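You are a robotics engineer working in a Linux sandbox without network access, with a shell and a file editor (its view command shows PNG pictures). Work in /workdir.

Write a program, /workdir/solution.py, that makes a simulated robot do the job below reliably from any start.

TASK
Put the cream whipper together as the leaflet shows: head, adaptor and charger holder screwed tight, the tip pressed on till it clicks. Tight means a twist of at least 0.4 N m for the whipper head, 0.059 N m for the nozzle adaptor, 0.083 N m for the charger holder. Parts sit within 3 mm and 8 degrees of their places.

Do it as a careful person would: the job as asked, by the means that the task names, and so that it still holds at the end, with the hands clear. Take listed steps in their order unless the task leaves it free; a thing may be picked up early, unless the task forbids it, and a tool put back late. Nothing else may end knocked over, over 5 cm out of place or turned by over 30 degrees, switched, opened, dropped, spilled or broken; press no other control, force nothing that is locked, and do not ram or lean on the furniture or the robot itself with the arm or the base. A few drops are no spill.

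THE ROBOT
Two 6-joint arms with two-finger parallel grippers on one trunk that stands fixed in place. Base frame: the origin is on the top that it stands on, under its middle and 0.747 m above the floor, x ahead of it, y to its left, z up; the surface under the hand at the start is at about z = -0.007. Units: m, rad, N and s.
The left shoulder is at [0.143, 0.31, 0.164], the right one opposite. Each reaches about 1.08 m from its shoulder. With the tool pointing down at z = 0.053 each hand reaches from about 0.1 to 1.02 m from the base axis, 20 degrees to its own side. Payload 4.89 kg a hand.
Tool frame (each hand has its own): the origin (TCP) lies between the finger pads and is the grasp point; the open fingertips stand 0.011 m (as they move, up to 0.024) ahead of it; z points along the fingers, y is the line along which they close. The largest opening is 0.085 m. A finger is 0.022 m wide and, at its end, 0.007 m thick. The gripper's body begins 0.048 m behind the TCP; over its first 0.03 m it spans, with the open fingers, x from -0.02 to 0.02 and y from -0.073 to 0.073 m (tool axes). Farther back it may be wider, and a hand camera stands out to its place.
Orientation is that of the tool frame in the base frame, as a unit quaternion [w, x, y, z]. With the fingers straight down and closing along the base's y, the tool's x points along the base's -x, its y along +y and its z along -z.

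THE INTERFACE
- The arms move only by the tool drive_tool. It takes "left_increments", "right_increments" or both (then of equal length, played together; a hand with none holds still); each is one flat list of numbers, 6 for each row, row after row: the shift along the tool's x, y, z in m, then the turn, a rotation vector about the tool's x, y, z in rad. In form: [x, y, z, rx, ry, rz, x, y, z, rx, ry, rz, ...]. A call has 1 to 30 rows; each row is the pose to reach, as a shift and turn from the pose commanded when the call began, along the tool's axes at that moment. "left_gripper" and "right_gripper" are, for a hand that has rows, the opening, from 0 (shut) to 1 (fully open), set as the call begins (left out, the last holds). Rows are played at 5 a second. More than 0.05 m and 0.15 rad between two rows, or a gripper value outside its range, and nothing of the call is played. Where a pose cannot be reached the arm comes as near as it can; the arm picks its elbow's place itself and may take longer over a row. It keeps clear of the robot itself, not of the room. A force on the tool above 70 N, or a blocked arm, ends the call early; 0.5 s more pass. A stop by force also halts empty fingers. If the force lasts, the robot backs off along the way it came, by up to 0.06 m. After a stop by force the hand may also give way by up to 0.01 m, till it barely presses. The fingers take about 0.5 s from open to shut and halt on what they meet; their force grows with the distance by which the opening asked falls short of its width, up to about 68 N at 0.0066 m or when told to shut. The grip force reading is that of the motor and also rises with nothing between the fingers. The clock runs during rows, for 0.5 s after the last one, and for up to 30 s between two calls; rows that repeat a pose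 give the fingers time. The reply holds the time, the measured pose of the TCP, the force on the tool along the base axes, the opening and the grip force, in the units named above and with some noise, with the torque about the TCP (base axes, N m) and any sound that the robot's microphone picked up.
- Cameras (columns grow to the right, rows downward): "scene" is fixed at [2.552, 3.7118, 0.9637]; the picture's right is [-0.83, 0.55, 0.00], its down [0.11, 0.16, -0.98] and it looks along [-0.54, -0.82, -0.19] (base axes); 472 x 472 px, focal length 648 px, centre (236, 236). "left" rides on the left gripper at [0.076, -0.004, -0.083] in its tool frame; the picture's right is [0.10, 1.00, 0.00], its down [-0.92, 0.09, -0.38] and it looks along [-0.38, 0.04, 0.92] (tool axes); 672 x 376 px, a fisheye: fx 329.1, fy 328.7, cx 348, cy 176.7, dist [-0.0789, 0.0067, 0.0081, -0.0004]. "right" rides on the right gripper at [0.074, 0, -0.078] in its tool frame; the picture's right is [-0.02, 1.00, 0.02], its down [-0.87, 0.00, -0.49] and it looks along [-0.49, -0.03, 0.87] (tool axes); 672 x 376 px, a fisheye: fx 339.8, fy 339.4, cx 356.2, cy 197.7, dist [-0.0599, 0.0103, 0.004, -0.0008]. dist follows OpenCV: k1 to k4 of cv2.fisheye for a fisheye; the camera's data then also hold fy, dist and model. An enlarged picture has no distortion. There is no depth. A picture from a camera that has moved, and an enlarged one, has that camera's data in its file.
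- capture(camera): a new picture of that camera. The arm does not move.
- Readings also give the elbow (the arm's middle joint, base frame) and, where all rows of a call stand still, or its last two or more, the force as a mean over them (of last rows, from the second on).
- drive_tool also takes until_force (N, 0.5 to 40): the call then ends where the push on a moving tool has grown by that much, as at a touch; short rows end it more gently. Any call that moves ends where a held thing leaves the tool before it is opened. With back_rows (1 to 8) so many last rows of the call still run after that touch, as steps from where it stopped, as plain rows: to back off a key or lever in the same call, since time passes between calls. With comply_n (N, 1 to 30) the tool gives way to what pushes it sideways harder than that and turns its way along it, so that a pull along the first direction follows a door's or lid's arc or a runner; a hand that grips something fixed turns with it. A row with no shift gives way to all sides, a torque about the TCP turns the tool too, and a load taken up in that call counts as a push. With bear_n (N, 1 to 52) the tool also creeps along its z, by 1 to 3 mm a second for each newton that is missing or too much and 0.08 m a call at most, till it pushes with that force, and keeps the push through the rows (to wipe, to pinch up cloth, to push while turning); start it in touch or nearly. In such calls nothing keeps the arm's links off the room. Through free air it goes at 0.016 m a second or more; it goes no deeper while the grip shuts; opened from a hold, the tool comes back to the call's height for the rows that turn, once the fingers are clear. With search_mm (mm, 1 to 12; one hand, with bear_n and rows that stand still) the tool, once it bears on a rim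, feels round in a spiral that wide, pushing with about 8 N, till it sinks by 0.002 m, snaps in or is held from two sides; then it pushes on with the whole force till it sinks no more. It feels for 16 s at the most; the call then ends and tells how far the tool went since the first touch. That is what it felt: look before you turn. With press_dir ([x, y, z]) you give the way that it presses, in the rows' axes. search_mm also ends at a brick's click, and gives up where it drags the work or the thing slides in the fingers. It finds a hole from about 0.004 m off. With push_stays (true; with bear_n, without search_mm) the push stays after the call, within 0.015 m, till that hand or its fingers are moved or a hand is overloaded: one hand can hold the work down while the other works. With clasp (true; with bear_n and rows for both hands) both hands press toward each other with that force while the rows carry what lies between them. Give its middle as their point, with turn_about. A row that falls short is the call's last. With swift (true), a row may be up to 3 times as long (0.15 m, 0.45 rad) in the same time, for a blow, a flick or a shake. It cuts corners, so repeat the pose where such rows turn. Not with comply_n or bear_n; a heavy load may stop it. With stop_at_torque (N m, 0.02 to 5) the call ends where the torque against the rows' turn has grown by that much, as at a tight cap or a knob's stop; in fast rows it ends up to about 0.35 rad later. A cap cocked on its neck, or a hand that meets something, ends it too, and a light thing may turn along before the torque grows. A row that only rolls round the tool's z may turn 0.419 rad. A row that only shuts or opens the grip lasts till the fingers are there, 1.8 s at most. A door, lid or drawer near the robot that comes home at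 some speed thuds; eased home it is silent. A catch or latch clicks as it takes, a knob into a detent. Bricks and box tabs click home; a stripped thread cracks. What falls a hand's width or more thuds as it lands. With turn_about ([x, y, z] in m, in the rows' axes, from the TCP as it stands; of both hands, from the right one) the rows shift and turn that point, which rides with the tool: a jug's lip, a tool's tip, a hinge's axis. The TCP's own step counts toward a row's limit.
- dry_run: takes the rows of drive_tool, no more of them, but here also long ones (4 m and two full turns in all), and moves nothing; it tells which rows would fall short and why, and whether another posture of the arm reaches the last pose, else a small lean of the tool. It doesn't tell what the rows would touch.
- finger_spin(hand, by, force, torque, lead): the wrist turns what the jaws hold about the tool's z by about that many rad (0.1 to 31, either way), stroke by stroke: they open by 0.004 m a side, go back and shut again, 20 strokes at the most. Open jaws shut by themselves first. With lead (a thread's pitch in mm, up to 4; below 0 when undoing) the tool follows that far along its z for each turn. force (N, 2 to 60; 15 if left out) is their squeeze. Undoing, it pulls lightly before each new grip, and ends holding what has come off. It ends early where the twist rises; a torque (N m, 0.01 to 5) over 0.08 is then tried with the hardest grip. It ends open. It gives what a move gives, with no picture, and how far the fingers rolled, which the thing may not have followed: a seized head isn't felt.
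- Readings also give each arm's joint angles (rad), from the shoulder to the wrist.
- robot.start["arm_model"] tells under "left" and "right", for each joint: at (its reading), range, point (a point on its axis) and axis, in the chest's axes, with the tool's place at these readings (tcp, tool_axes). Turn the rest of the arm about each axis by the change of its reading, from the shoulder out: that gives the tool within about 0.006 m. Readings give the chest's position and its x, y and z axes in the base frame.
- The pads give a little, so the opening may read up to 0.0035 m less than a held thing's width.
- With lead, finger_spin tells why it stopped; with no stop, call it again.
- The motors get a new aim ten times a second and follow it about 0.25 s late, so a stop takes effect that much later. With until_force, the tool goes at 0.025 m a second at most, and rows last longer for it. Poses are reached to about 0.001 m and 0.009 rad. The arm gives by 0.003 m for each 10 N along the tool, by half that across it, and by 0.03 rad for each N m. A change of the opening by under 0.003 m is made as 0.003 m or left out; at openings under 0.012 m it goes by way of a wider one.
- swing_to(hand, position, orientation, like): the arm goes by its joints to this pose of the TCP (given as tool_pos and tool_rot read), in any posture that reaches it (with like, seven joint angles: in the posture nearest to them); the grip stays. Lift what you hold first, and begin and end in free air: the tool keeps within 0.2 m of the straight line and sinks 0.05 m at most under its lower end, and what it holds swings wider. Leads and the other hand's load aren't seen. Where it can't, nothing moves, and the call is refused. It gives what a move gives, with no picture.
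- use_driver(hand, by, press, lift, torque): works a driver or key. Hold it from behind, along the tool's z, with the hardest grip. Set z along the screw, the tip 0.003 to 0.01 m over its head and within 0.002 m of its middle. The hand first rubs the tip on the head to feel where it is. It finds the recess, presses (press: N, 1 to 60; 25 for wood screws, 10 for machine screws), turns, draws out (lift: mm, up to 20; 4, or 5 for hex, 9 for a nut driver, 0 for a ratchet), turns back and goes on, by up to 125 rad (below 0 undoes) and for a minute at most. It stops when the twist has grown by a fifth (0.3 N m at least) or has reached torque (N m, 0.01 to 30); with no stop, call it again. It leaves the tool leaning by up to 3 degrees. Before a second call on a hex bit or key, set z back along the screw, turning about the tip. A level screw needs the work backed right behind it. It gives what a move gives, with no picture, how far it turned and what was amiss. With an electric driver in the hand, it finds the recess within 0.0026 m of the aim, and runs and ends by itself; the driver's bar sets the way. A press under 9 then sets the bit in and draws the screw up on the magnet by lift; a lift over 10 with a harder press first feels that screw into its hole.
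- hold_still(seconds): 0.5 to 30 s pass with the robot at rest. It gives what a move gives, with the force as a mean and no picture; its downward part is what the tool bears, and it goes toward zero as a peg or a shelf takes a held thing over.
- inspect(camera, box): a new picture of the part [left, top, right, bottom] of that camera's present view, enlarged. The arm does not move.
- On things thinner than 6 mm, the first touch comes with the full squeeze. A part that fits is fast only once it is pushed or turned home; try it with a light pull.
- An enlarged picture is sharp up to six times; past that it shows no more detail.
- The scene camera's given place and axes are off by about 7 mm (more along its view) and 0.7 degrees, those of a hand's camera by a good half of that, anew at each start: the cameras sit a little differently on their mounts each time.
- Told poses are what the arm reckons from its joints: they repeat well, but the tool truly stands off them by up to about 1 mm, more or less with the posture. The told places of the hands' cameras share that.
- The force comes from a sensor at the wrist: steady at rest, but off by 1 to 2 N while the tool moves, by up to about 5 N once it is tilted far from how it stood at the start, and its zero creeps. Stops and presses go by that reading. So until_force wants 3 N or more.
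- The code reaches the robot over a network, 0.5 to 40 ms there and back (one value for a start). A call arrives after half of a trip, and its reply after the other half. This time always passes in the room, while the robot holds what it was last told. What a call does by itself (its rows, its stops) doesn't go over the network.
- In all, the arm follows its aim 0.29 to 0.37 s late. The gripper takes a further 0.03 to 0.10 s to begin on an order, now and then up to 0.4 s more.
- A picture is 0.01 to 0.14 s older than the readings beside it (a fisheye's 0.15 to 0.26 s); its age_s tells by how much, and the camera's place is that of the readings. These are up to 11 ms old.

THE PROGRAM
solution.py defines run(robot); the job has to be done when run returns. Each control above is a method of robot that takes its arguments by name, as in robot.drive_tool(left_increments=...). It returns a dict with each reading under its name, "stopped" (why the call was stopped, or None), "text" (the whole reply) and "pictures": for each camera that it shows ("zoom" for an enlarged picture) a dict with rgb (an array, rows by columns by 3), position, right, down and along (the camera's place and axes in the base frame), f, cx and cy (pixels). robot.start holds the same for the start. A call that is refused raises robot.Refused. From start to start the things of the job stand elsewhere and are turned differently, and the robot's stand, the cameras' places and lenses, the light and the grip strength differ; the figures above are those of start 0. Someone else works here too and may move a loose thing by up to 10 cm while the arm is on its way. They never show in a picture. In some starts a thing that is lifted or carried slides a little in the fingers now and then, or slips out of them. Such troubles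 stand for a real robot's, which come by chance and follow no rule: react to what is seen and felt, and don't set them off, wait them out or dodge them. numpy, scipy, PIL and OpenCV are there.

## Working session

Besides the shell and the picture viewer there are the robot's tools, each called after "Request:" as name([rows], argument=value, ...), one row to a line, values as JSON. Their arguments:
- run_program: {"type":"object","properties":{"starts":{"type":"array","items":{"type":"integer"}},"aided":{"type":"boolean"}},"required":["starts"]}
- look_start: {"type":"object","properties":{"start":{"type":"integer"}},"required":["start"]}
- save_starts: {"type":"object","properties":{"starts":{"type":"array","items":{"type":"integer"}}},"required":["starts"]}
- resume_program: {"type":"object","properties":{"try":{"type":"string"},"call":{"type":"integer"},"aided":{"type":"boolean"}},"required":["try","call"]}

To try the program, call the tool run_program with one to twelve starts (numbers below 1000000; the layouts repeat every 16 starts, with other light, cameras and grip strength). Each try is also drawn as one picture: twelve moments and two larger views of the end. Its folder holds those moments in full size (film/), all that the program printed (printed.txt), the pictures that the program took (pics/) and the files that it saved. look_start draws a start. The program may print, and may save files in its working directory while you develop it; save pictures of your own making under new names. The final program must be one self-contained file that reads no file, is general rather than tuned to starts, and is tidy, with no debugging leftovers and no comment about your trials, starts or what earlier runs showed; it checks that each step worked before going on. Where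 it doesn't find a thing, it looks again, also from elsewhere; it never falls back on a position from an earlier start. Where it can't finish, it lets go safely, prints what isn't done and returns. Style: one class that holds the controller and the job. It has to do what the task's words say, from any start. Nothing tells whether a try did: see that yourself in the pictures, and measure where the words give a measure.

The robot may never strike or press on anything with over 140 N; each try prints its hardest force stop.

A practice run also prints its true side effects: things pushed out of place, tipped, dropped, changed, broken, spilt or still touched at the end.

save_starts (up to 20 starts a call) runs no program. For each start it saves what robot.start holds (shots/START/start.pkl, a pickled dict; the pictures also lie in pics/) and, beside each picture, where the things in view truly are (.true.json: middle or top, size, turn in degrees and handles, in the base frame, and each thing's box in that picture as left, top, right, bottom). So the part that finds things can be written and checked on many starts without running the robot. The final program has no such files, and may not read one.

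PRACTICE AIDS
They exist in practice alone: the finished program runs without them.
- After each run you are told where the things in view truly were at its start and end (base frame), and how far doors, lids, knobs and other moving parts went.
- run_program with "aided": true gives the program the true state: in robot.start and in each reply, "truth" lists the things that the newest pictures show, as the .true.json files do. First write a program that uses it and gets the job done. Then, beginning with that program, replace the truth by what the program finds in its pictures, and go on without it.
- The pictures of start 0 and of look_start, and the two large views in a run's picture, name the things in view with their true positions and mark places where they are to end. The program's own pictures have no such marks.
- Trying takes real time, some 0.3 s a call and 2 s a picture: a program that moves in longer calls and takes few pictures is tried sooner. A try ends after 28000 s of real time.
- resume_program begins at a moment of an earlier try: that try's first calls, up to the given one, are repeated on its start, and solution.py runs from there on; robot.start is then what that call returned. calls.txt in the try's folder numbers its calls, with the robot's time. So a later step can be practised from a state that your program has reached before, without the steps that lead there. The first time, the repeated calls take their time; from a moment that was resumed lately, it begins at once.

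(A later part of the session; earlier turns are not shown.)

```bash
cd /workdir; cat src/30_find.py
```

```text
    # ------------------------------------------------------------------ the survey of the table

    def look_round(self, hand, point):
        """Wide pictures to all sides, with the tool at a point."""
        views = []
        q = np.fmax.reduce(self.solve(hand, pose(point, -UP, heading(np.arange(3.0)))))
        for q[5] in np.linspace(-2.5, 2.5, 5) * (1 if self.joints(hand)[5] < 0 else -1):
            if self.travel(hand, q):
                self.rest()
                views.append(self.look(hand))
        return views

    def cover(self, view, balls):
        """The part of a wide picture that balls take up."""
        mask = np.zeros(view.size[::-1], np.uint8)
        rays = balls[:, :3] - view.camera[:3, 3]
        ahead = rays @ view.camera[:3, 2] > 0.13
        discs = pose(balls[ahead, :3], rays[ahead])
        ring = heading(np.arange(10) * np.pi / 5)
        rims = discs[:, None, :3, 3] + np.einsum("nij,kj->nki", discs[:, :3, :3], ring) * balls[ahead, 3, None, None]
        for rim in np.round(self.project(view, rims)).astype(np.int32):
            cv2.fillConvexPoly(mask, rim, 1)
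        return mask > 0

    def robot_cover(self, view):
        """The part of a wide picture that shows the robot, or nothing."""
        mask = self.cover(view, np.vstack([MAST] + [self.arm_balls(hand) for hand in HANDS])).astype(np.uint8)
        for low, high in self.hand_boxes(view.hand, view.opening)[:9]:
            points = placed(view.tool, grid(*np.linspace(low - MM, high + MM, 5).T))
            cv2.fillConvexPoly(mask, cv2.convexHull(self.project(view, points).astype(np.int32)), 1)
        rows, columns = np.indices(mask.shape)
        return (mask > 0) | (np.hypot(columns - view.lens["cx"], rows - view.lens["cy"]) > 0.49 * PICTURE[0])

    @staticmethod
    def bare(view):
        """Where a view shows the table's own colour."""
        red, blue, light = np.moveaxis(cv2.GaussianBlur(view.tone, (0, 0), 0.8), -1, 0)
        return (red > -0.09) & (red < 0.05) & (np.abs(blue) < 0.07) & (light > -0.6) & (light < 0.35)

    def gather(self, views, images, points):
        """At points, the mean of the views' images, and how many of the views see each point."""
        total, count = np.zeros(points.shape[:-1]), np.zeros(points.shape[:-1])
        for view, image in zip(views, images):
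            layers = np.dstack([image * view.clear, view.clear]).astype(np.float32)
            value, seen = np.moveaxis(self.sample(layers, self.project(view, points), outside=0), -1, 0)
            total, count = total + value, count + seen
        return total / np.maximum(count, 0.5), count

    def bare_map(self, views):
        return self.gather(views, [self.bare(view) for view in views], MAP + UP * self.table)[0]

    def on_map(self, image, points):
        return self.sample(image.astype(np.float32), (points - MAP[0, 0])[..., 1::-1] / CELL, outside=0)

    def rule_out(self, views, balls):
        """Leaves out of the views what is already accounted for."""
        for view in views:
            view.clear &= ~self.cover(view, balls + [0, 0, 0, 0.004])

    def find_leaflet(self, views):
        """Finds the leaflet's stand by its straight foot, with bare table before it and at both ends."""
        bare = self.bare_map(views)
        cells = np.dstack(np.meshgrid(np.arange(0, 0.8, CELL), np.arange(-0.8, 0.8, CELL), [self.table], indexing="ij"))
        best = None
        for angle in np.radians(np.arange(-100, 100, 1.5)):
            frame = motion(turn=UP * angle)
            turned = self.on_map(bare, placed(frame, cells))
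            strip, patch = ndimage.uniform_filter(turned, (5, 95)), ndimage.uniform_filter(turned, 5)
            ends = np.minimum(np.roll(patch, 62, 1), np.roll(patch, -62, 1))
            score = (np.roll(strip, 5, 0) - strip - np.roll(strip, -10, 0) + 0.5 * ends)[5:]
            row, column = np.unravel_index(np.argmax(score), score.shape)
            if best is None or score.max() > best[0]:
                covered = column - 65 + np.nonzero(turned[row + 6, column - 65:column + 66] < 0.3)[0]
                best = score.max(), frame[:3, 0], placed(frame, cells[row + 2, covered])
        score, back, foot = best
        if score < 0.7:
            raise RuntimeError("the leaflet is not in sight")
        width = np.linalg.norm(foot[-1] - foot[0])
        sheet = foot[0] + grid(np.linspace(0, 1, 22), np.linspace(0, 1, 17)) @ [foot[-1] - foot[0],
                                                                                 width * (0.44 * back + 0.63 * UP)]
        self.leaflet = np.column_stack([sheet + 0.008 * back, np.full(len(sheet), 0.016)])
        return back

    def find_table(self, views):
        """Finds how far the table reaches."""
        labels = ndimage.label(ndimage.binary_opening(self.bare_map(views) > 0.6, iterations=3))[0]
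        region = labels == 1 + np.argmax(np.bincount(labels.ravel())[1:])
        top = np.zeros(region.shape, np.uint8)
        cv2.fillConvexPoly(top, cv2.convexHull(np.argwhere(region)[:, ::-1].astype(np.int32)), 1)
        self.edge_distance = ndimage.distance_transform_edt(top) * CELL

    def find_wall(self, views, back):
        """Finds the wall behind the leaflet by the straight top of the table's dark raised rim."""
        points = MAP + UP * (self.table + RIM_HEIGHT)
        (red, count), (light, _) = (self.gather(views, [view.tone[..., i] for view in views], points) for i in (0, 2))
        rim = ndimage.binary_erosion(count > 0.5, iterations=4) & (red < 0.07) & (light < 0) & (light > -1.2)
        shade, best = light + 4 * red, 0
        for normal in heading(np.arctan2(back[1], back[0]) + np.linspace(-0.45, 0.45, 91)):
            rise = np.clip(self.on_map(shade, MAP[rim] + 0.02 * normal) - shade[rim], 0, 1.2) ** 2
            votes = np.histogram(MAP[rim] @ normal, np.arange(0.2, 1, CELL), weights=rise)[0]
            votes = ndimage.gaussian_filter1d(votes, 1.5)
            if votes.max() > best:
                best, self.walls = votes.max(), [(normal, 0.2 + CELL * np.argmax(votes) - 0.008)]

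    def find_clutter(self, views):
        """Fills with balls whatever else lies or stands on the table."""
        self.clutter = np.zeros((0, 4))
        images = [(view.tone[..., 0] > 0.07) | (view.tone[..., 2] < -0.7) for view in views]
        from_plates = ndimage.distance_transform_edt(self.floor(MAP) == self.table) * CELL
        in_reach = (np.linalg.norm(MAP, axis=2) < 0.78) & (MAP[..., 0] > -0.05)
        for height in (0.015, 0.058):
            share, count = self.gather(views, images, MAP + UP * (self.table + height))
            inside = in_reach & (self.edge_distance > 1.8 * height) & (from_plates > 0.8 * height)
            solid = ndimage.binary_opening((share > 0.75) & (count > 1.5) & inside)
            labels = ndimage.label(solid)[0]
            solid &= np.bincount(labels.ravel())[labels] > 35
            levels = self.table + np.arange(height - 0.005, 0, -0.012)
            points = MAP[::2, ::2][solid[::2, ::2]][:, None] + UP * levels[:, None]
            balls = np.insert(points.reshape(-1, 3), 3, 0.007, axis=1)
            self.clutter = np.vstack([self.clutter, balls])
            self.rule_out(views, balls)

    def sightings(self, name, views):
        """Points at which the views may show a part, the likeliest first."""
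        radius, length = self.radius(name), self.length(name)
        bare, count = self.gather(views, [self.bare(view) for view in views], MAP + UP * self.table)
        seen = (count > 0.5) & (self.floor(MAP) == self.table)
        apart = ndimage.uniform_filter(bare * seen, 30) / (ndimage.uniform_filter(1.0 * seen, 30) + 0.05)
        if name in ("bottle", "head"):
            images, heights = [~self.bare(view) for view in views], [length, 0.04]
        else:
            images = [ndimage.grey_closing(self.likeness(name, view.tone), 7) for view in views]
            heights = [min(radius, length), 0.7 * length]
        scores = []
        for height, weight in zip(heights, (1, 0.7)):
            share, count = self.gather(views, images, MAP + UP * (self.table + height))
            share = share * count / (count + 0.5)
            blur = min(radius, 0.02) * 0.55 / CELL
            scores.append(weight * (ndimage.gaussian_filter(share, blur) - ndimage.gaussian_filter(share, 3 * blur + 4)))
        score = np.max(scores, 0) * np.minimum(apart, 0.6) * (self.edge_distance > 0)
        score[self.floor(MAP) > self.table] *= 0.3
        peaks = (score == ndimage.maximum_filter(score, 15)) & (score > max(0.02, 0.3 * score.max()))
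        points = []
        for peak in np.argwhere(peaks)[np.argsort(-score[peaks])[:4]]:
            near = np.linalg.norm(MAP - MAP[tuple(peak)], axis=2) < max(length, 2 * radius) * 0.6
            weights = np.maximum(score[near] - 0.6 * score[tuple(peak)], 0)
            points.append(np.average(MAP[near], 0, weights) + UP * self.table)
        return points

    # ------------------------------------------------------------------ close looks

    def viewpoints(self, hand, point, height, without):
        """Two postures from which a camera sees a point from opposite sides, and how good they are."""
        lean, bearing, roll = grid([0, 0.35, 0.7], np.arange(8) * np.pi / 4, np.arange(12) * np.pi / 6)[84:].T
        along = heading(bearing) * np.tan(lean)[:, None] - UP
        frames = pose(point - along * height, along, heading(roll))
        q = self.solve(hand, frames)
        other_arm = self.standing_by(OTHER[hand], point)
        room = self.clearance(hand, q, np.vstack([self.surroundings(), other_arm]), OPEN)
        frames, q, lean, room = (values[room > 0.008] for values in (frames, q, lean, room))
        if len(q) < 2:
            return -np.inf, None
        rays = unit((frames @ self.mount[hand])[:, :3, 3] - point)
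        balls = np.vstack([self.surroundings(without), other_arm])
        nearest = np.clip(rays @ (balls[:, :3] - point).T, 0.03, height)[..., None] * rays[:, None]
        sight = (np.linalg.norm(point + nearest - balls[:, :3], axis=2) - balls[:, 3]).min(1)
        merit = 30 * np.minimum(room, 0.025) + 30 * np.minimum(sight, 0.02) - lean
        merit += self.random.normal(size=len(q)) * self.variety
        pairs = (merit[:, None] + merit - 0.5 * frames[:, :3, 0] @ frames[:, :3, 0].T
                 + 2 * np.minimum(np.linalg.norm(rays[:, None] - rays, axis=2), 0.5)
                 - 0.03 * (np.abs(q - self.joints(hand)).sum(1)[:, None] + np.abs(q[:, None] - q).sum(2)))
        return pairs.max(), q[list(np.unravel_index(np.argmax(pairs), pairs.shape))]

    def look_at(self, point, radius, height, without=()):
        """Enlarged pictures of a ball round a point from two sides, by the hand that gets there best."""
        options = [(*self.viewpoints(hand, point, height, without), hand) for hand in HANDS if not self.held[hand]]
        _, postures, hand = max(options, key=lambda option: option[0])
        if postures is None:
            raise RuntimeError("no camera gets near enough")
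        self.park(OTHER[hand], point)
        views = []
        for q in postures:
            self.go(hand, q, low=True)
            self.set_jaws(hand, OPEN)
            views.append(self.zoom(hand, point, radius))
        return views

    def attitudes(self, name):
        """The ways in which a part can come to rest, as frames with its middle over the origin."""
        ups = {"bottle": [UP, (1, 0, 0)], "gasket": [UP, -UP, (1, 0, 0), (0.4, 0, 1), (0.4, 0, -1)],
               "head": [UP, -UP, (0, 0.4, -1), (0, -0.4, -1), *heading(np.radians(np.arange(-30, 211, 30)))]}
        frames = []
        for up in ups.get(name, [UP, -UP, (1, 0, 0)]):
            frame = np.linalg.inv(pose(UP * self.length(name) / 2, up, (0.1, 1, 0.2)))
            frame = shifted(frame, -UP * self.lowest_point(name, frame))
            turns = 1 if name != "head" and abs(frame[2, 2]) > 0.99 else 18 if name in ("head", "gasket") else 60
            frames += [motion(turn=UP * angle) @ frame for angle in np.arange(turns) * 2 * np.pi / turns]
        return frames

    def edge_maps(self, name, view):
        """For eight directions, a reduced picture of how near an edge is that might be the part's."""
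        def reduced(image):
            return cv2.resize(image, None, fx=1 / 3, fy=1 / 3, interpolation=cv2.INTER_AREA)

        down, across = np.gradient(reduced(view.colour), axis=(0, 1))
        like = self.likeness(name, reduced(view.tone))
        weight = 1 if like is None else 0.2 + 0.8 * cv2.dilate(like, np.ones((5, 5)))
        maps = []
        for x, y, _ in heading(np.arange(8) * np.pi / 8):
            slope, askew = (np.linalg.norm(a * across + b * down, axis=2) for a, b in ((x, y), (y, -x)))
            strength = np.maximum(slope - 1.2 * askew - 1, 0)
            maps.append(cv2.GaussianBlur(cv2.dilate(weight * strength / (strength + 5), np.ones((3, 3))), (0, 0), 1.2))
        return np.pad(maps, ((0, 0), (1, 1), (1, 1)))

    def rough_matches(self, name, views, point):
        """A few different resting frames near a point in which a part's outline best matches the views' edges."""
        steps = np.arange(-15, 16) * 1.5 * MM
        shifts = grid(steps, steps, [0, 0.007, 0.014])
        maps = [self.edge_maps(name, view) for view in views]
        matches = []
        for frame in shifted(np.array(self.attitudes(name)), point):
            score = np.zeros(len(shifts))
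            for view, edges in zip(views, maps):
                points, tangents, _, _ = self.outline(self.solids(name), view, frame @ np.diag([MM * self.scale] * 3 + [1]))
                points, tangents = points[::2], tangents[::2]
                pixels = self.project(view, points)
                x, y = (self.project(view, points + 0.01 * tangents) - pixels).T
                direction = np.round(np.arctan2(-x, y) * 8 / np.pi).astype(int) % 8
                slopes = np.array([self.project(view, points + MM * axis) - pixels for axis in np.eye(3)]) / MM
                cells = np.clip((pixels + np.tensordot(shifts, slopes, 1) + 3.5) / 3, 0, view.size // 3 + 1).astype(int)
                score += edges[direction, cells[..., 1], cells[..., 0]].sum(1) / (len(points) + 10)
            score *= np.where(shifts[:, 2] > 0, 0.85, 1)
            matches.append((score.max(), shifted(frame, shifts[np.argmax(score)])))
        chosen = [frame for _, frame in matches[:2 * (name != "head")]]
        for _, frame in sorted(matches, key=lambda match: -match[0]):
            if all(np.abs(frame - other)[:3, :3].max() > 0.2 for other in chosen):
                chosen.append(frame)
        return chosen[:5]

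    def refine(self, name, views, frame, rise=0.0, lean=0.0, sizing=0.0):
        """Fits a resting part; its height, its tilt and its size may be unsure, too."""
        turn = 0.08 if name == "head" or abs(frame[2, 2]) < 0.999 else 0
        spread = [2 * MM, 2 * MM, rise, lean, lean, turn, sizing]
        return self.fit_part(views, name, frame, pose(self.middle(name, frame)), spread)

    def recognise(self, name, views, point):
        """The best fit of a part near a point, where it lies flat or leans on something."""
        def height(fit):
            return self.lowest_point(name, fit.frame) - self.table

        sizing = 0.03 if name == "gasket" and "bottle" not in self.parts else 0
        fits = [self.refine(name, views, frame, sizing=sizing) for frame in self.rough_matches(name, views, point)]
        flat = max(fits, key=lambda fit: fit.quality * (1 if height(fit) < 3 * MM else 0.85))
        leaning = self.refine(name, views, flat.frame, 2 * MM, 0.1, sizing)
        if height(leaning) < -3 * MM or 0.8 * leaning.quality < flat.quality:
            return flat
        if height(leaning) < 3.5 * MM:
            leaning.frame = shifted(leaning.frame, -UP * height(leaning))
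        return leaning

    def examine(self, name, point, best=0.0):
        """Looks closely at a place and notes the part if it shows better than so far; gives how well it has shown."""
        middle = point + UP * (0.07 if name == "bottle" else 0.015)
        try:
            views = self.look_at(middle, max(self.length(name) / 2, 1.2 * self.radius(name)) + 0.022, 0.15)
        except RuntimeError:
            return best
        fit = self.recognise(name, views, point)
        if fit.all_round / LEAST_FIT[name] < max(best, 1):
            return best
        self.scale = fit.scale
        self.note(name, fit.frame)
        return fit.all_round / LEAST_FIT[name]

    def find(self, name, points, best=0.0):
        """Examines places until a part is surely at one of them; gives how well it has shown, or 0."""
        for point in points:
            if best < SURE:
                best = self.examine(name, point, best)
        return best

    def search(self, name):
        """Looks for a part where it was last, then from above that place, then from elsewhere."""
        lookouts = grid([0.15, 0.45], [-0.35, 0.0, 0.35], [0.38])
        lookouts[:, :2] += self.random.normal(size=(6, 2)) * 0.15 * self.variety
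        seats, best = [self.seat(name, 2)] if self.hold is not None and name in SEATS else [], 0.0
        if name in self.last_seen:
            last = self.last_seen[name]
            near = [seat for seat in seats if np.hypot(*(last - seat)[:2]) < 0.02 and last[2] > seat[2] - 3 * MM]
            best = self.find(name, [np.r_[last[:2], self.table]] if last[2] < self.table + 0.03 else near)
            lookouts = np.vstack([np.r_[last[:2], 0.32], lookouts[np.argsort(np.linalg.norm(lookouts - last, axis=1))]])
        for count, point in enumerate(lookouts):
            if best > SURE or (best and count > 12 * self.variety):
                break
            free = [hand for hand in HANDS if not self.held[hand]]
            hand = min(free, key=lambda hand: abs(from_shoulder(hand, point) - 0.55))
            self.park(OTHER[hand], point)
            self.set_jaws(hand, OPEN)
            views = self.look_round(hand, point)
            self.rule_out(views, self.surroundings())
            if len(views) > 1:
                best = self.find(name, self.sightings(name, views), best)
        return best or self.find(name, seats)

    def note(self, name, frame):
        """Notes where a part is; what is fitted together moves as one."""
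        self.parts[name] = frame
        if name in self.fitted:
            bottle = frame @ np.linalg.inv(self.fitted[name])
            self.parts.update({part: bottle @ local for part, local in self.fitted.items()})

    def forget(self, name):
        for part in self.fitted if name in self.fitted else [name]:
            self.last_seen[part] = self.footprint(part, self.parts.pop(part))

    def zoom_on(self, hand, name, frame):
        self.rest()
        return self.zoom(hand, self.middle(name, frame), max(0.6 * self.length(name), 1.5 * self.radius(name)) + 0.008)

    def sight(self, hand, name):
        """Measures a part afresh from where the hand is, and makes sure that it has stayed in place."""
        before, from_side = self.parts[name], self.tool(hand)[2, 2] > -0.2
        fit = self.refine(name, [self.zoom_on(hand, name, before)], before, 2 * MM * from_side)
        fit.frame[2, 3] = before[2, 3]
        moved = np.linalg.norm(self.middle(name, fit.frame) - self.middle(name, before))
        if fit.quality < LEAST_FIT[name] * (1.35 - self.variety) or moved > (5 + 10 * self.variety) * MM:
            self.forget(name)
            raise RuntimeError(f"the {name} is no longer where it was")
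        self.note(name, fit.frame)

    def measure(self, name):
        """Sees from two sides exactly where the top of the bottle, or the head on it, is."""
        frame = self.parts[name]
        top = placed(frame, UP * self.length(name))
        stacked = [part for part in self.parts if part in self.fitted or self.on_seat(part)]
        summit = max(self.parts[part][2, 3] + self.length(part) for part in stacked)
        views = self.look_at(top + UP * 0.01, 0.048, max(summit - top[2] + 0.03, 0.055), stacked)
        spread = [2 * MM, 2 * MM, 1.5 * MM, 0, 0, 0.1 * (name == "head"), 0]
        starts = [frame @ motion(turn=UP * angle) for angle in (0, -0.35, 0.35)[:3 if name == "head" else 1]]
        fit = max((self.fit_part(views, name, start, pose(top), spread) for start in starts), key=lambda fit: fit.quality)
        if fit.quality < LEAST_FIT[name]:
            raise RuntimeError(f"the {name} can't be made out")
        fit.frame[2, 3] = frame[2, 3]
        self.note(name, fit.frame)
```

```bash
cd /workdir; cat src/40_handle.py
```

```text
    # ------------------------------------------------------------------ choosing grips and places

    def room(self, hand, frames, balls, opening, closed=None):
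        return self.clearance(hand, self.solve(hand, frames), balls, opening, closed, table_slack=0.01)

    def grips(self, name):
        """Tool frames that take a part as it lies, the kind of each grip, and how good it is."""
        frame, axis = self.parts[name], self.parts[name][:3, 2]
        lowest, first, last = np.array(GRIPS[name]) * MM * self.scale
        radius = self.radius(name)
        tip = self.fingertip(2 * radius)
        kinds = grid(np.radians(np.arange(0, 360, 15)), np.linspace(lowest, last, 5))
        kind, roll = grid(np.arange(len(kinds)), np.radians(np.arange(0, 360, 15))).T
        kind, roll = kind.astype(int), roll[:, None]
        lean, height = kinds[kind, :1], kinds[kind, 1:]
        level = frame[:3, 0] if abs(axis[2]) > 0.7 else unit(np.cross(axis, UP))
        across = np.cos(roll) * level + np.sin(roll) * np.cross(axis, level)
        inward = np.cross(axis, across)
        along = np.sin(lean) * inward - np.cos(lean) * axis
        front = frame[:3, 3] + height * axis + 9 * MM * np.sin(lean) * inward
        keep = (along[:, 2] < -0.33) & (np.abs(across[:, 2]) < (0.72 if name == "head" else 0.3))
        if name == "head":
            keep &= np.abs(across @ frame[:3, 1]) < 0.75
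        tools, kind = pose(front - tip * along, along, np.cross(across, along))[keep], kind[keep]
        corners = grid([-0.011, 0.011], [-radius - 0.016, radius + 0.016], [tip])
        bottom = (tools[:, 2, :3] @ corners.T).min(1) + tools[:, 2, 3]
        tools = shifted(tools, UP * np.maximum(self.lowest_point(name, frame) + 1.5 * MM - bottom, 0)[:, None])

        def in_tools(points):
            return np.einsum("nji,nkj->nki", tools[:, :3, :3], points - tools[:, None, :3, 3])

        line = in_tools(placed(frame, np.linspace(first, last, 30)[:, None] * UP))
        depth = tip - line[..., 2] - 6 * MM * np.abs(tools[:, 2, 1:2])
        on_pad = (np.abs(line[..., 0]) < 0.011) & (depth > MM) & (depth < 0.037)
        contact = on_pad.mean(1) * (last - first)
        balls = self.part_balls(name, frame)
        local = in_tools(balls[:, :3])
        on_palm = np.any((np.abs(local[..., 0]) < 0.02 + balls[:, 3]) & (local[..., 2] - balls[:, 3] < -0.046), 1)
        merit = (np.minimum(contact / min(last - first, 0.018), 1) - 0.5 * (1 + tools[:, 2, 2])
                 - np.abs(tools[:, 2, 1]) + 0.3 * np.minimum(tools[:, :3, 0] @ axis, 0))
        if name == "head":
            merit -= 0.3 * np.abs(tools[:, :3, 1] @ frame[:3, 1])
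        keep = (contact > min(5 * MM, 0.4 * (last - first))) & ~on_palm
        return tools[keep], kind[keep], merit[keep]

    def end_grips(self, name):
        """As grips, but with the fingers on the two ends of a lying part: for where there is no room beside it."""
        frame, axis = self.parts[name], self.parts[name][:3, 2]
        kinds = grid(np.radians(np.arange(-45, 46, 15)), [0, -7 * MM, 7 * MM])
        kind, sign = grid(np.arange(len(kinds)), (1, -1)).T
        lean, offset = kinds[kind.astype(int)].T
        side = unit(np.cross(axis, UP))
        along = np.outer(np.sin(lean), side) - np.outer(np.cos(lean), np.cross(side, axis))
        front = self.middle(name, frame) + np.outer(offset, side)
        front[:, 2] = self.lowest_point(name, frame) + 2 * MM + 0.011 * np.abs(np.sin(lean)) + 0.03 * abs(axis[2])
        tools = pose(front - self.fingertip(self.length(name)) * along, along, np.cross(np.outer(sign, axis), along))
        return tools, kind, -2 - np.abs(lean) - 60 * np.abs(offset)

    def lengthwise(self, name, tool):
        return abs(tool[:3, 1] @ self.parts[name][:3, 2]) > 0.7

    def span(self, name, tool):
        """How wide a part is between the fingers."""
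        return self.length(name) if self.lengthwise(name, tool) else 2 * self.radius(name)

    def lowest_point(self, name, frame):
        heights = []
        for solid, local in self.solids(name):
            axis, foot = frame[:3, :3] @ local[:3, 2], placed(frame, local[:3, 3] * MM * self.scale)
            heights.append(foot[2] + np.min(self.profile(solid) @ [-np.hypot(*axis[:2]), axis[2]]))
        return min(heights)

    def free_grips(self, hand, name, balls, by_ends=False):
        """Of each kind of grip the best one for which there is room, best first: (score, kind, tool frame)."""
        tools, kinds, merit = self.end_grips(name) if by_ends else self.grips(name)
        width = self.length(name) if by_ends else 2 * self.radius(name)
        room = np.minimum(self.room(hand, tools, balls, width + JAW_PLAY, width),
                          self.room(hand, shifted(tools, UP * self.hover(name)), balls, width + 2 * JAW_PLAY))
        roll = np.abs(np.nan_to_num(self.solve(hand, tools)[:, 5]))
        score = merit + np.minimum(room, 0.01) * 100 - 0.05 * roll + self.random.normal(size=len(tools)) * self.variety
        best = {}
        for i in np.argsort(-score):
            if room[i] > 0.001:
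                best.setdefault(kinds[i], (score[i], kinds[i], tools[i]))
        return list(best.values())

    def hover(self, name):
        """How far above its grip the hand waits to look at a part."""
        return 0.07 if name in ("bottle", "head") else 0.05

    def seat(self, name, stage):
        """Where a part's foot is when it can first touch (stage 0), rests by itself (1) or is home (2)."""
        base, offset, *heights = SEATS[name]
        frame = self.parts[base] if base in self.fitted else pose(self.seat(base, 2))
        return placed(frame, np.array([offset, 0, heights[stage]]) * MM * self.scale)

    def on_seat(self, name):
        frame = self.parts[name]
        miss = frame[:3, 3] - self.seat(name, 1)
        upright, aside, above = (0.87, 6, 11) if name == "gasket" else (0.985, 3, 8)
        return frame[2, 2] > upright and np.hypot(*miss[:2]) < aside * MM and -15 * MM < miss[2] < above * MM

    def choose_place(self, hand, name, grip, q, other_arm, least_room):
        """The best frame in which a hand, coming from q, holds a part on its seat: (score, frame)."""
        balls = np.vstack([self.surroundings([name]), other_arm])
        at_seat = np.vstack([self.surroundings([name, "bottle", "gasket"]), other_arm])
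        places = pose(self.seat(name, 1), UP, heading(np.radians(np.arange(0, 360, 10)))) @ np.linalg.inv(grip)
        lowest = shifted(places, UP * 4 * MM * (name == "piston"))
        lift, width = self.seat(name, 0) - self.seat(name, 1) + UP * 0.02, 2 * self.radius(name)
        room = np.minimum(self.room(hand, lowest, at_seat, width + JAW_PLAY, width),
                          self.room(hand, shifted(places, lift), balls, width + JAW_PLAY))
        apart = self.room(hand, places, other_arm, width + JAW_PLAY)
        there = self.solve(hand, places)
        effort = np.abs(there - q).max(1) + np.abs(there[:, 4] - np.pi / 2)
        if name == "head":
            effort += 4 * np.maximum(3 - self.roll_left(hand, there), 0)
        score = 100 * np.minimum(room - 0.01, 0) + 50 * np.minimum(apart - 0.035, 0) - 0.08 * effort
        score = np.where(room > least_room, score, -np.inf)
        return score.max(), places[np.argmax(score)]

    def choose_pick(self, hand, name, other_arm):
        """The best grip with which a hand can take a part straight to its seat, or None."""
        best, chosen = -np.inf, None
        for score, kind, pick in self.free_grips(hand, name, np.vstack([self.surroundings([name]), other_arm])):
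            if score > best + 0.1 and (kind == 0 or name not in ("gasket", "head")):
                grip = np.linalg.inv(pick) @ self.parts[name]
                score += self.choose_place(hand, name, grip, self.solve(hand, pick), other_arm, 1.5 * MM)[0]
                if score > best:
                    best, chosen = score, pick
        return chosen

    def free_spots(self, balls):
        """Points on the table, and how much room there is round each."""
        spots = grid(np.arange(0.1, 0.7, 0.035), np.arange(-0.56, 0.57, 0.035), [self.table])
        balls = np.vstack([MAST, balls])
        low = balls[balls[:, 2] < self.table + 0.3]
        room = [(np.linalg.norm(spots[:, None, :2] - low[:, :2], axis=2) - low[:, 3]).min(1),
                self.on_map(self.edge_distance, spots) - 0.04]
        return spots, np.min(room + [distance - spots @ normal for normal, distance in self.walls], 0)

    def handy_spots(self, name):
        """Roomy points on the table, near both arms, from which the working hand can take a part any way round."""
        balls = np.vstack([self.surroundings([name]), self.helping_arm()])
        spots, room = self.free_spots(balls)
        stretch = np.max([np.abs(from_shoulder(hand, spots) - 0.58) for hand in HANDS], 0)
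        merit = np.minimum(room, 0.1) - 0.2 * np.maximum(stretch, 0.08)
        merit += self.random.normal(size=len(spots)) * (0.005 + 0.03 * self.variety)
        if self.hold is not None:
            for index in np.nonzero(room > 0.035)[0]:
                merit[index] += 0.15 * (self.room_to_turn(self.worker, spots[index] + UP * 0.06, 0.1, balls, 0.05) > 0.003)
        return spots[np.argsort(-merit)[:8]]

    def can_raise(self, name, frames):
        """Whether the working hand can lean in over the top end of a part that lies in each of the frames."""
        tools = pose(frames[:, :3, 3] + UP * 0.015, -0.8 * frames[:, :3, 2] - 0.6 * UP, (0.01, 0, 1))
        tools = shifted(tools, frames[:, :3, 2] * self.length(name))
        balls = np.vstack([self.surroundings([name]), self.helping_arm()])
        return self.room(self.worker, tools, balls, 2 * self.radius(name) + JAW_PLAY) > 0.005

    def footprint(self, name, frame):
        """The point under a part's middle at the height at which it rests."""
        return np.r_[self.middle(name, frame)[:2], self.lowest_point(name, frame)]

    def ways_down(self, name, pick):
        """The ways to turn a gripped part before it is put down: (cost, motion)."""
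        if self.lengthwise(name, pick):
            return [(4, np.eye(4))]
        tilts = np.append(np.radians(TILTS[name]), np.arccos(np.clip(self.parts[name][2, 2], -1, 1)))
        upright = np.linalg.inv(self.gripped(name, pick))
        found = [(rank + 3 * (tilt > 1.5 and rank > 0), motion(turn=(0, angle, 0)) @ upright)
                 for rank, tilt in enumerate(tilts) for angle in {tilt, -tilt}]
        return [(cost, turn) for cost, turn in found if (turn @ pick)[2, 2] < 0.01]

    def choose_stand(self, hand, name, pick, turn, spots, balls):
        """The best frame in which to put a part down at one of the spots, once it is turned: (score, frame)."""
        spot, bearing = grid(np.arange(len(spots)), np.radians(np.arange(0, 360, 20))).T
        turn = shifted(turn, -self.footprint(name, turn @ self.parts[name]))
        moves = pose(spots[spot.astype(int)], UP, heading(bearing)) @ turn
        frames, places, width = moves @ self.parts[name], moves @ pick, self.span(name, pick)
        there = self.solve(hand, places)
        room = np.minimum(self.clearance(hand, there, balls, width + JAW_PLAY, width, table_slack=0.002),
                          self.room(hand, shifted(places, UP * self.hover(name)), balls, width + JAW_PLAY))
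        start = self.joints(hand) if self.held[hand] else self.solve(hand, pick)
        effort = np.abs(there - start).max(1) + np.abs(there[:, 4] - np.pi / 2)
        score = np.where(room > 0.001, 100 * np.minimum(room - 0.01, 0) - 0.08 * effort, -np.inf)
        if abs(frames[0, 2, 2]) < 0.3 and name != "gasket" and self.hold is not None:
            score -= 1.5 * ~self.can_raise(name, frames)
        return score.max(), frames[np.argmax(score)]

    def choose_move(self, name, spots, hands):
        """The best way to put a part down at one of the spots, as near upright as can be: (hand, pick, its frame)."""
        frame = self.parts[name]
        best, chosen = -np.inf, None
        for hand in hands:
            balls = np.vstack([self.surroundings([name]), self.standing_by(OTHER[hand], frame[:3, 3])])
            grips = self.free_grips(hand, name, balls)
            if abs(frame[2, 2]) < 0.3 and name not in ("bottle", "head"):
                grips += self.free_grips(hand, name, balls, by_ends=True)
            options = [(score - cost, pick, turn) for score, _, pick in grips for cost, turn in self.ways_down(name, pick)]
            for score, pick, turn in sorted(options, key=lambda option: -option[0]):
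                if score < best + 0.1:
                    break
                ease, stand = self.choose_stand(hand, name, pick, turn, spots, balls)
                if score + ease > best:
                    best, chosen = score + ease, (hand, pick, stand)
        return chosen

    def choose_drag(self, name):
        """The best way to draw a part into the open with the fingertips on its top: (hand, tool frame, shift)."""
        own, others = self.part_balls(name, self.parts[name]), self.surroundings([name])
        others = np.vstack([others, MAST] + [beads(*np.outer([0, 1], UP * 0.1) + SHOULDER * MIRROR[hand] * [1, 1, 0], 0.12)
                                             for hand in HANDS])
        shifts = heading(np.arange(24) * np.pi / 12) * 0.06
        gaps = np.array([[(cdist(own[:, :3] + shift * part, others[:, :3]) - own[:, 3:] - others[:, 3]).min()
                          for part in (0.2, 0.5, 1, 1.5)] for shift in shifts])
        merit = gaps.sum(1) + 10 * np.minimum(gaps, 0).sum(1) + self.random.normal(size=24) * 0.03 * self.variety
        shift = shifts[np.argmax(merit + np.minimum(self.on_map(self.edge_distance, own[0, :3] + 2 * shifts), 0.05) * 4)]
        crest = own[own[:, 2] + own[:, 3] > np.max(own[:, 2] + own[:, 3]) - MM]
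        crest = crest[np.argsort(crest[:, :3] @ shift)[len(crest) * 2 // 3]]
        lean, bearing, roll = grid([0, 0.35, 0.7, 1.0], np.arange(12) * np.pi / 6, np.arange(12) * np.pi / 6)[132:].T
        tools = pose(crest[:3] + UP * crest[3] - 0.05 * shift, heading(bearing) * np.tan(lean)[:, None] - UP, heading(roll))
        slope = tools[:, 2, :2]
        corners = np.column_stack([-np.sign(slope) * (np.abs(slope) > 0.1) * [0.011, 0.007],
                                   np.full(len(tools), self.fingertip(0.0))])
        tools = shifted(tools, -np.einsum("nij,nj->ni", tools[:, :3, :3], corners))
        best, chosen = -np.inf, None
        for hand in HANDS:
            balls = np.vstack([self.surroundings([name]), self.standing_by(OTHER[hand], self.parts[name][:3, 3])])
            room = np.min([self.room(hand, shifted(tools, offset), balls, 0.0)
                           for offset in (0, shift / 2, shift, UP * 0.03, shift + UP * 0.03)], 0)
            score = np.where(room > 0, 100 * np.minimum(room, 0.008) - np.abs(slope).sum(1), -np.inf)
            score += self.random.normal(size=len(tools)) * self.variety
            if score.max() > best:
                best, chosen = score.max(), (hand, tools[np.argmax(score)], shift)
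        return chosen

    def gripped(self, name, tool):
        """A part's frame, turned about its axis so that y is the line along which the fingers close."""
        frame = self.parts[name]
        return pose(frame[:3, 3], frame[:3, 2], np.cross(tool[:3, 1], frame[:3, 2]))

    def holds(self, hand, sites, loose):
        """Postures in which an arm can steady the bottle at one of the sites: (merit, the site's index, joints)."""
        balls = np.vstack([self.surroundings(self.fitted), self.standing_by(OTHER[hand])])
        index, bearing, flip = grid(np.arange(len(sites)), np.radians(np.arange(0, 360, 12)), (1, -1)).T
        index, along = index.astype(int), heading(bearing)
        frames = pose(sites[index] + UP * HOLD_HEIGHT - along * HOLD_SHORT, along, UP)
        q, before = self.solve(hand, frames, flip), self.solve(hand, shifted(frames, -along * STAND_OFF), flip)
        room = np.minimum(self.clearance(hand, q, balls, OPEN, 2 * self.radius("bottle")),
                          self.clearance(hand, before, balls, OPEN))
        index, along, q, room = (values[room > 0.006] for values in (index, along, q, room))
        limbs = [(sites[index], sites[index] - 0.3 * along)] + [link[:2] for link in self.skeleton(hand, q)[1]]
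        apart = np.min([plan_distance(loose, a, b) for a, b in limbs], 0)
        merit = (50 * np.minimum(room, 0.014) + 6 * np.minimum(apart - 0.17, 0).sum(1)
                 - np.abs(from_shoulder(OTHER[hand], sites[index]) - 0.55) - 3 * np.maximum(from_shoulder(hand, sites[index]) - 0.7, 0)
                 + 0.3 * np.abs(np.sin(q[:, 4])) + self.random.normal(size=len(q)) * self.variety)
        return zip(merit, index, q)

    def room_to_turn(self, hand, point, rise, balls, opening):
        """The room that a hand has while it points down and turns round, at a point and a little way above it."""
        outward = unit((point - SHOULDER * MIRROR[hand]) * [1, 1, 0])
        points = np.array([point - 0.02 * outward, point + 0.03 * outward + rise * UP])
        q = self.solve(hand, pose(points[:, None], -UP, heading(np.radians(np.arange(0, 360, 15)))))
        q = q[~np.isnan(q[:, 0])]
        return self.clearance(hand, q, balls, opening).min() if len(q) >= 42 else -1.0

    def before_hold(self, hand, hold):
        """The posture from which a hand goes straight on to its hold on the bottle."""
        return self.straight_line(hand, hold, -self.skeleton(hand, hold)[0][0, :3, 2] * STAND_OFF)[-1]

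    def choose_site(self):
        """Chooses the helping hand, where the bottle is to stand, and how it is steadied there."""
        bottle = self.parts["bottle"]
        names = [name for name in self.parts if name not in self.fitted]
        loose = np.reshape([self.middle(name, self.parts[name]) for name in names], (-1, 3))
        spots, room = self.free_spots(self.surroundings(self.fitted))
        here = np.r_[bottle[:2, 3], self.table]
        sites = np.vstack([here, spots[(room > 0.06) & (len(self.fitted) == 1)]])
        moved = (np.arange(len(sites)) > 0) | (bottle[2, 2] < 0.99)
        cramped = np.maximum(0.15 - cdist(sites, np.vstack([self.leaflet, MAST])[:, :3]).min(1), 0)
        cost = 0.8 * moved + np.linalg.norm(sites - here, axis=1) + 8 * cramped
        options, out_of_reach = [], {}
        for hand in HANDS:
            out_of_reach[hand] = sum(not self.free_grips(OTHER[hand], name, self.surroundings([name])) for name in names)
            options += [(merit - cost[index] - out_of_reach[hand], hand, index, q)
                        for merit, index, q in self.holds(hand, sites, loose)]
        best, weighed = -np.inf, []
        for merit, hand, index, q in sorted(options, key=lambda option: -option[0]):
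            if merit <= best or len(weighed) >= 12:
                break
            if any(hand == earlier and np.abs(q - other).max() < 0.3 for earlier, other in weighed):
                continue
            arm = self.arm_balls(hand, q, 2 * self.radius("bottle"))
            top = sites[index] + UP * 0.138 * self.scale
            if (self.room_to_turn(OTHER[hand], top, 0.15, self.surroundings(self.fitted), OPEN) < 0.01
                    or self.room_to_turn(OTHER[hand], top + UP * 0.015, 0.135, arm, 0.075) < 0.002):
                continue
            weighed.append((hand, q))
            if moved[index] and not self.choose_move("bottle", sites[[index]], HANDS):
                continue
            self.note("bottle", pose(sites[index]) if moved[index] else bottle)
            merit += out_of_reach[hand] - sum(self.choose_pick(OTHER[hand], name, arm) is None for name in names)
            balls = np.vstack([self.surroundings(), self.standing_by(OTHER[hand])])
            self.note("bottle", bottle)
            if merit > best and self.plan(hand, self.parking(hand), self.before_hold(hand, q), balls) is not None:
                best, self.helper, self.worker, self.site, self.hold = merit, hand, OTHER[hand], sites[index], q
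        return best > -np.inf
```

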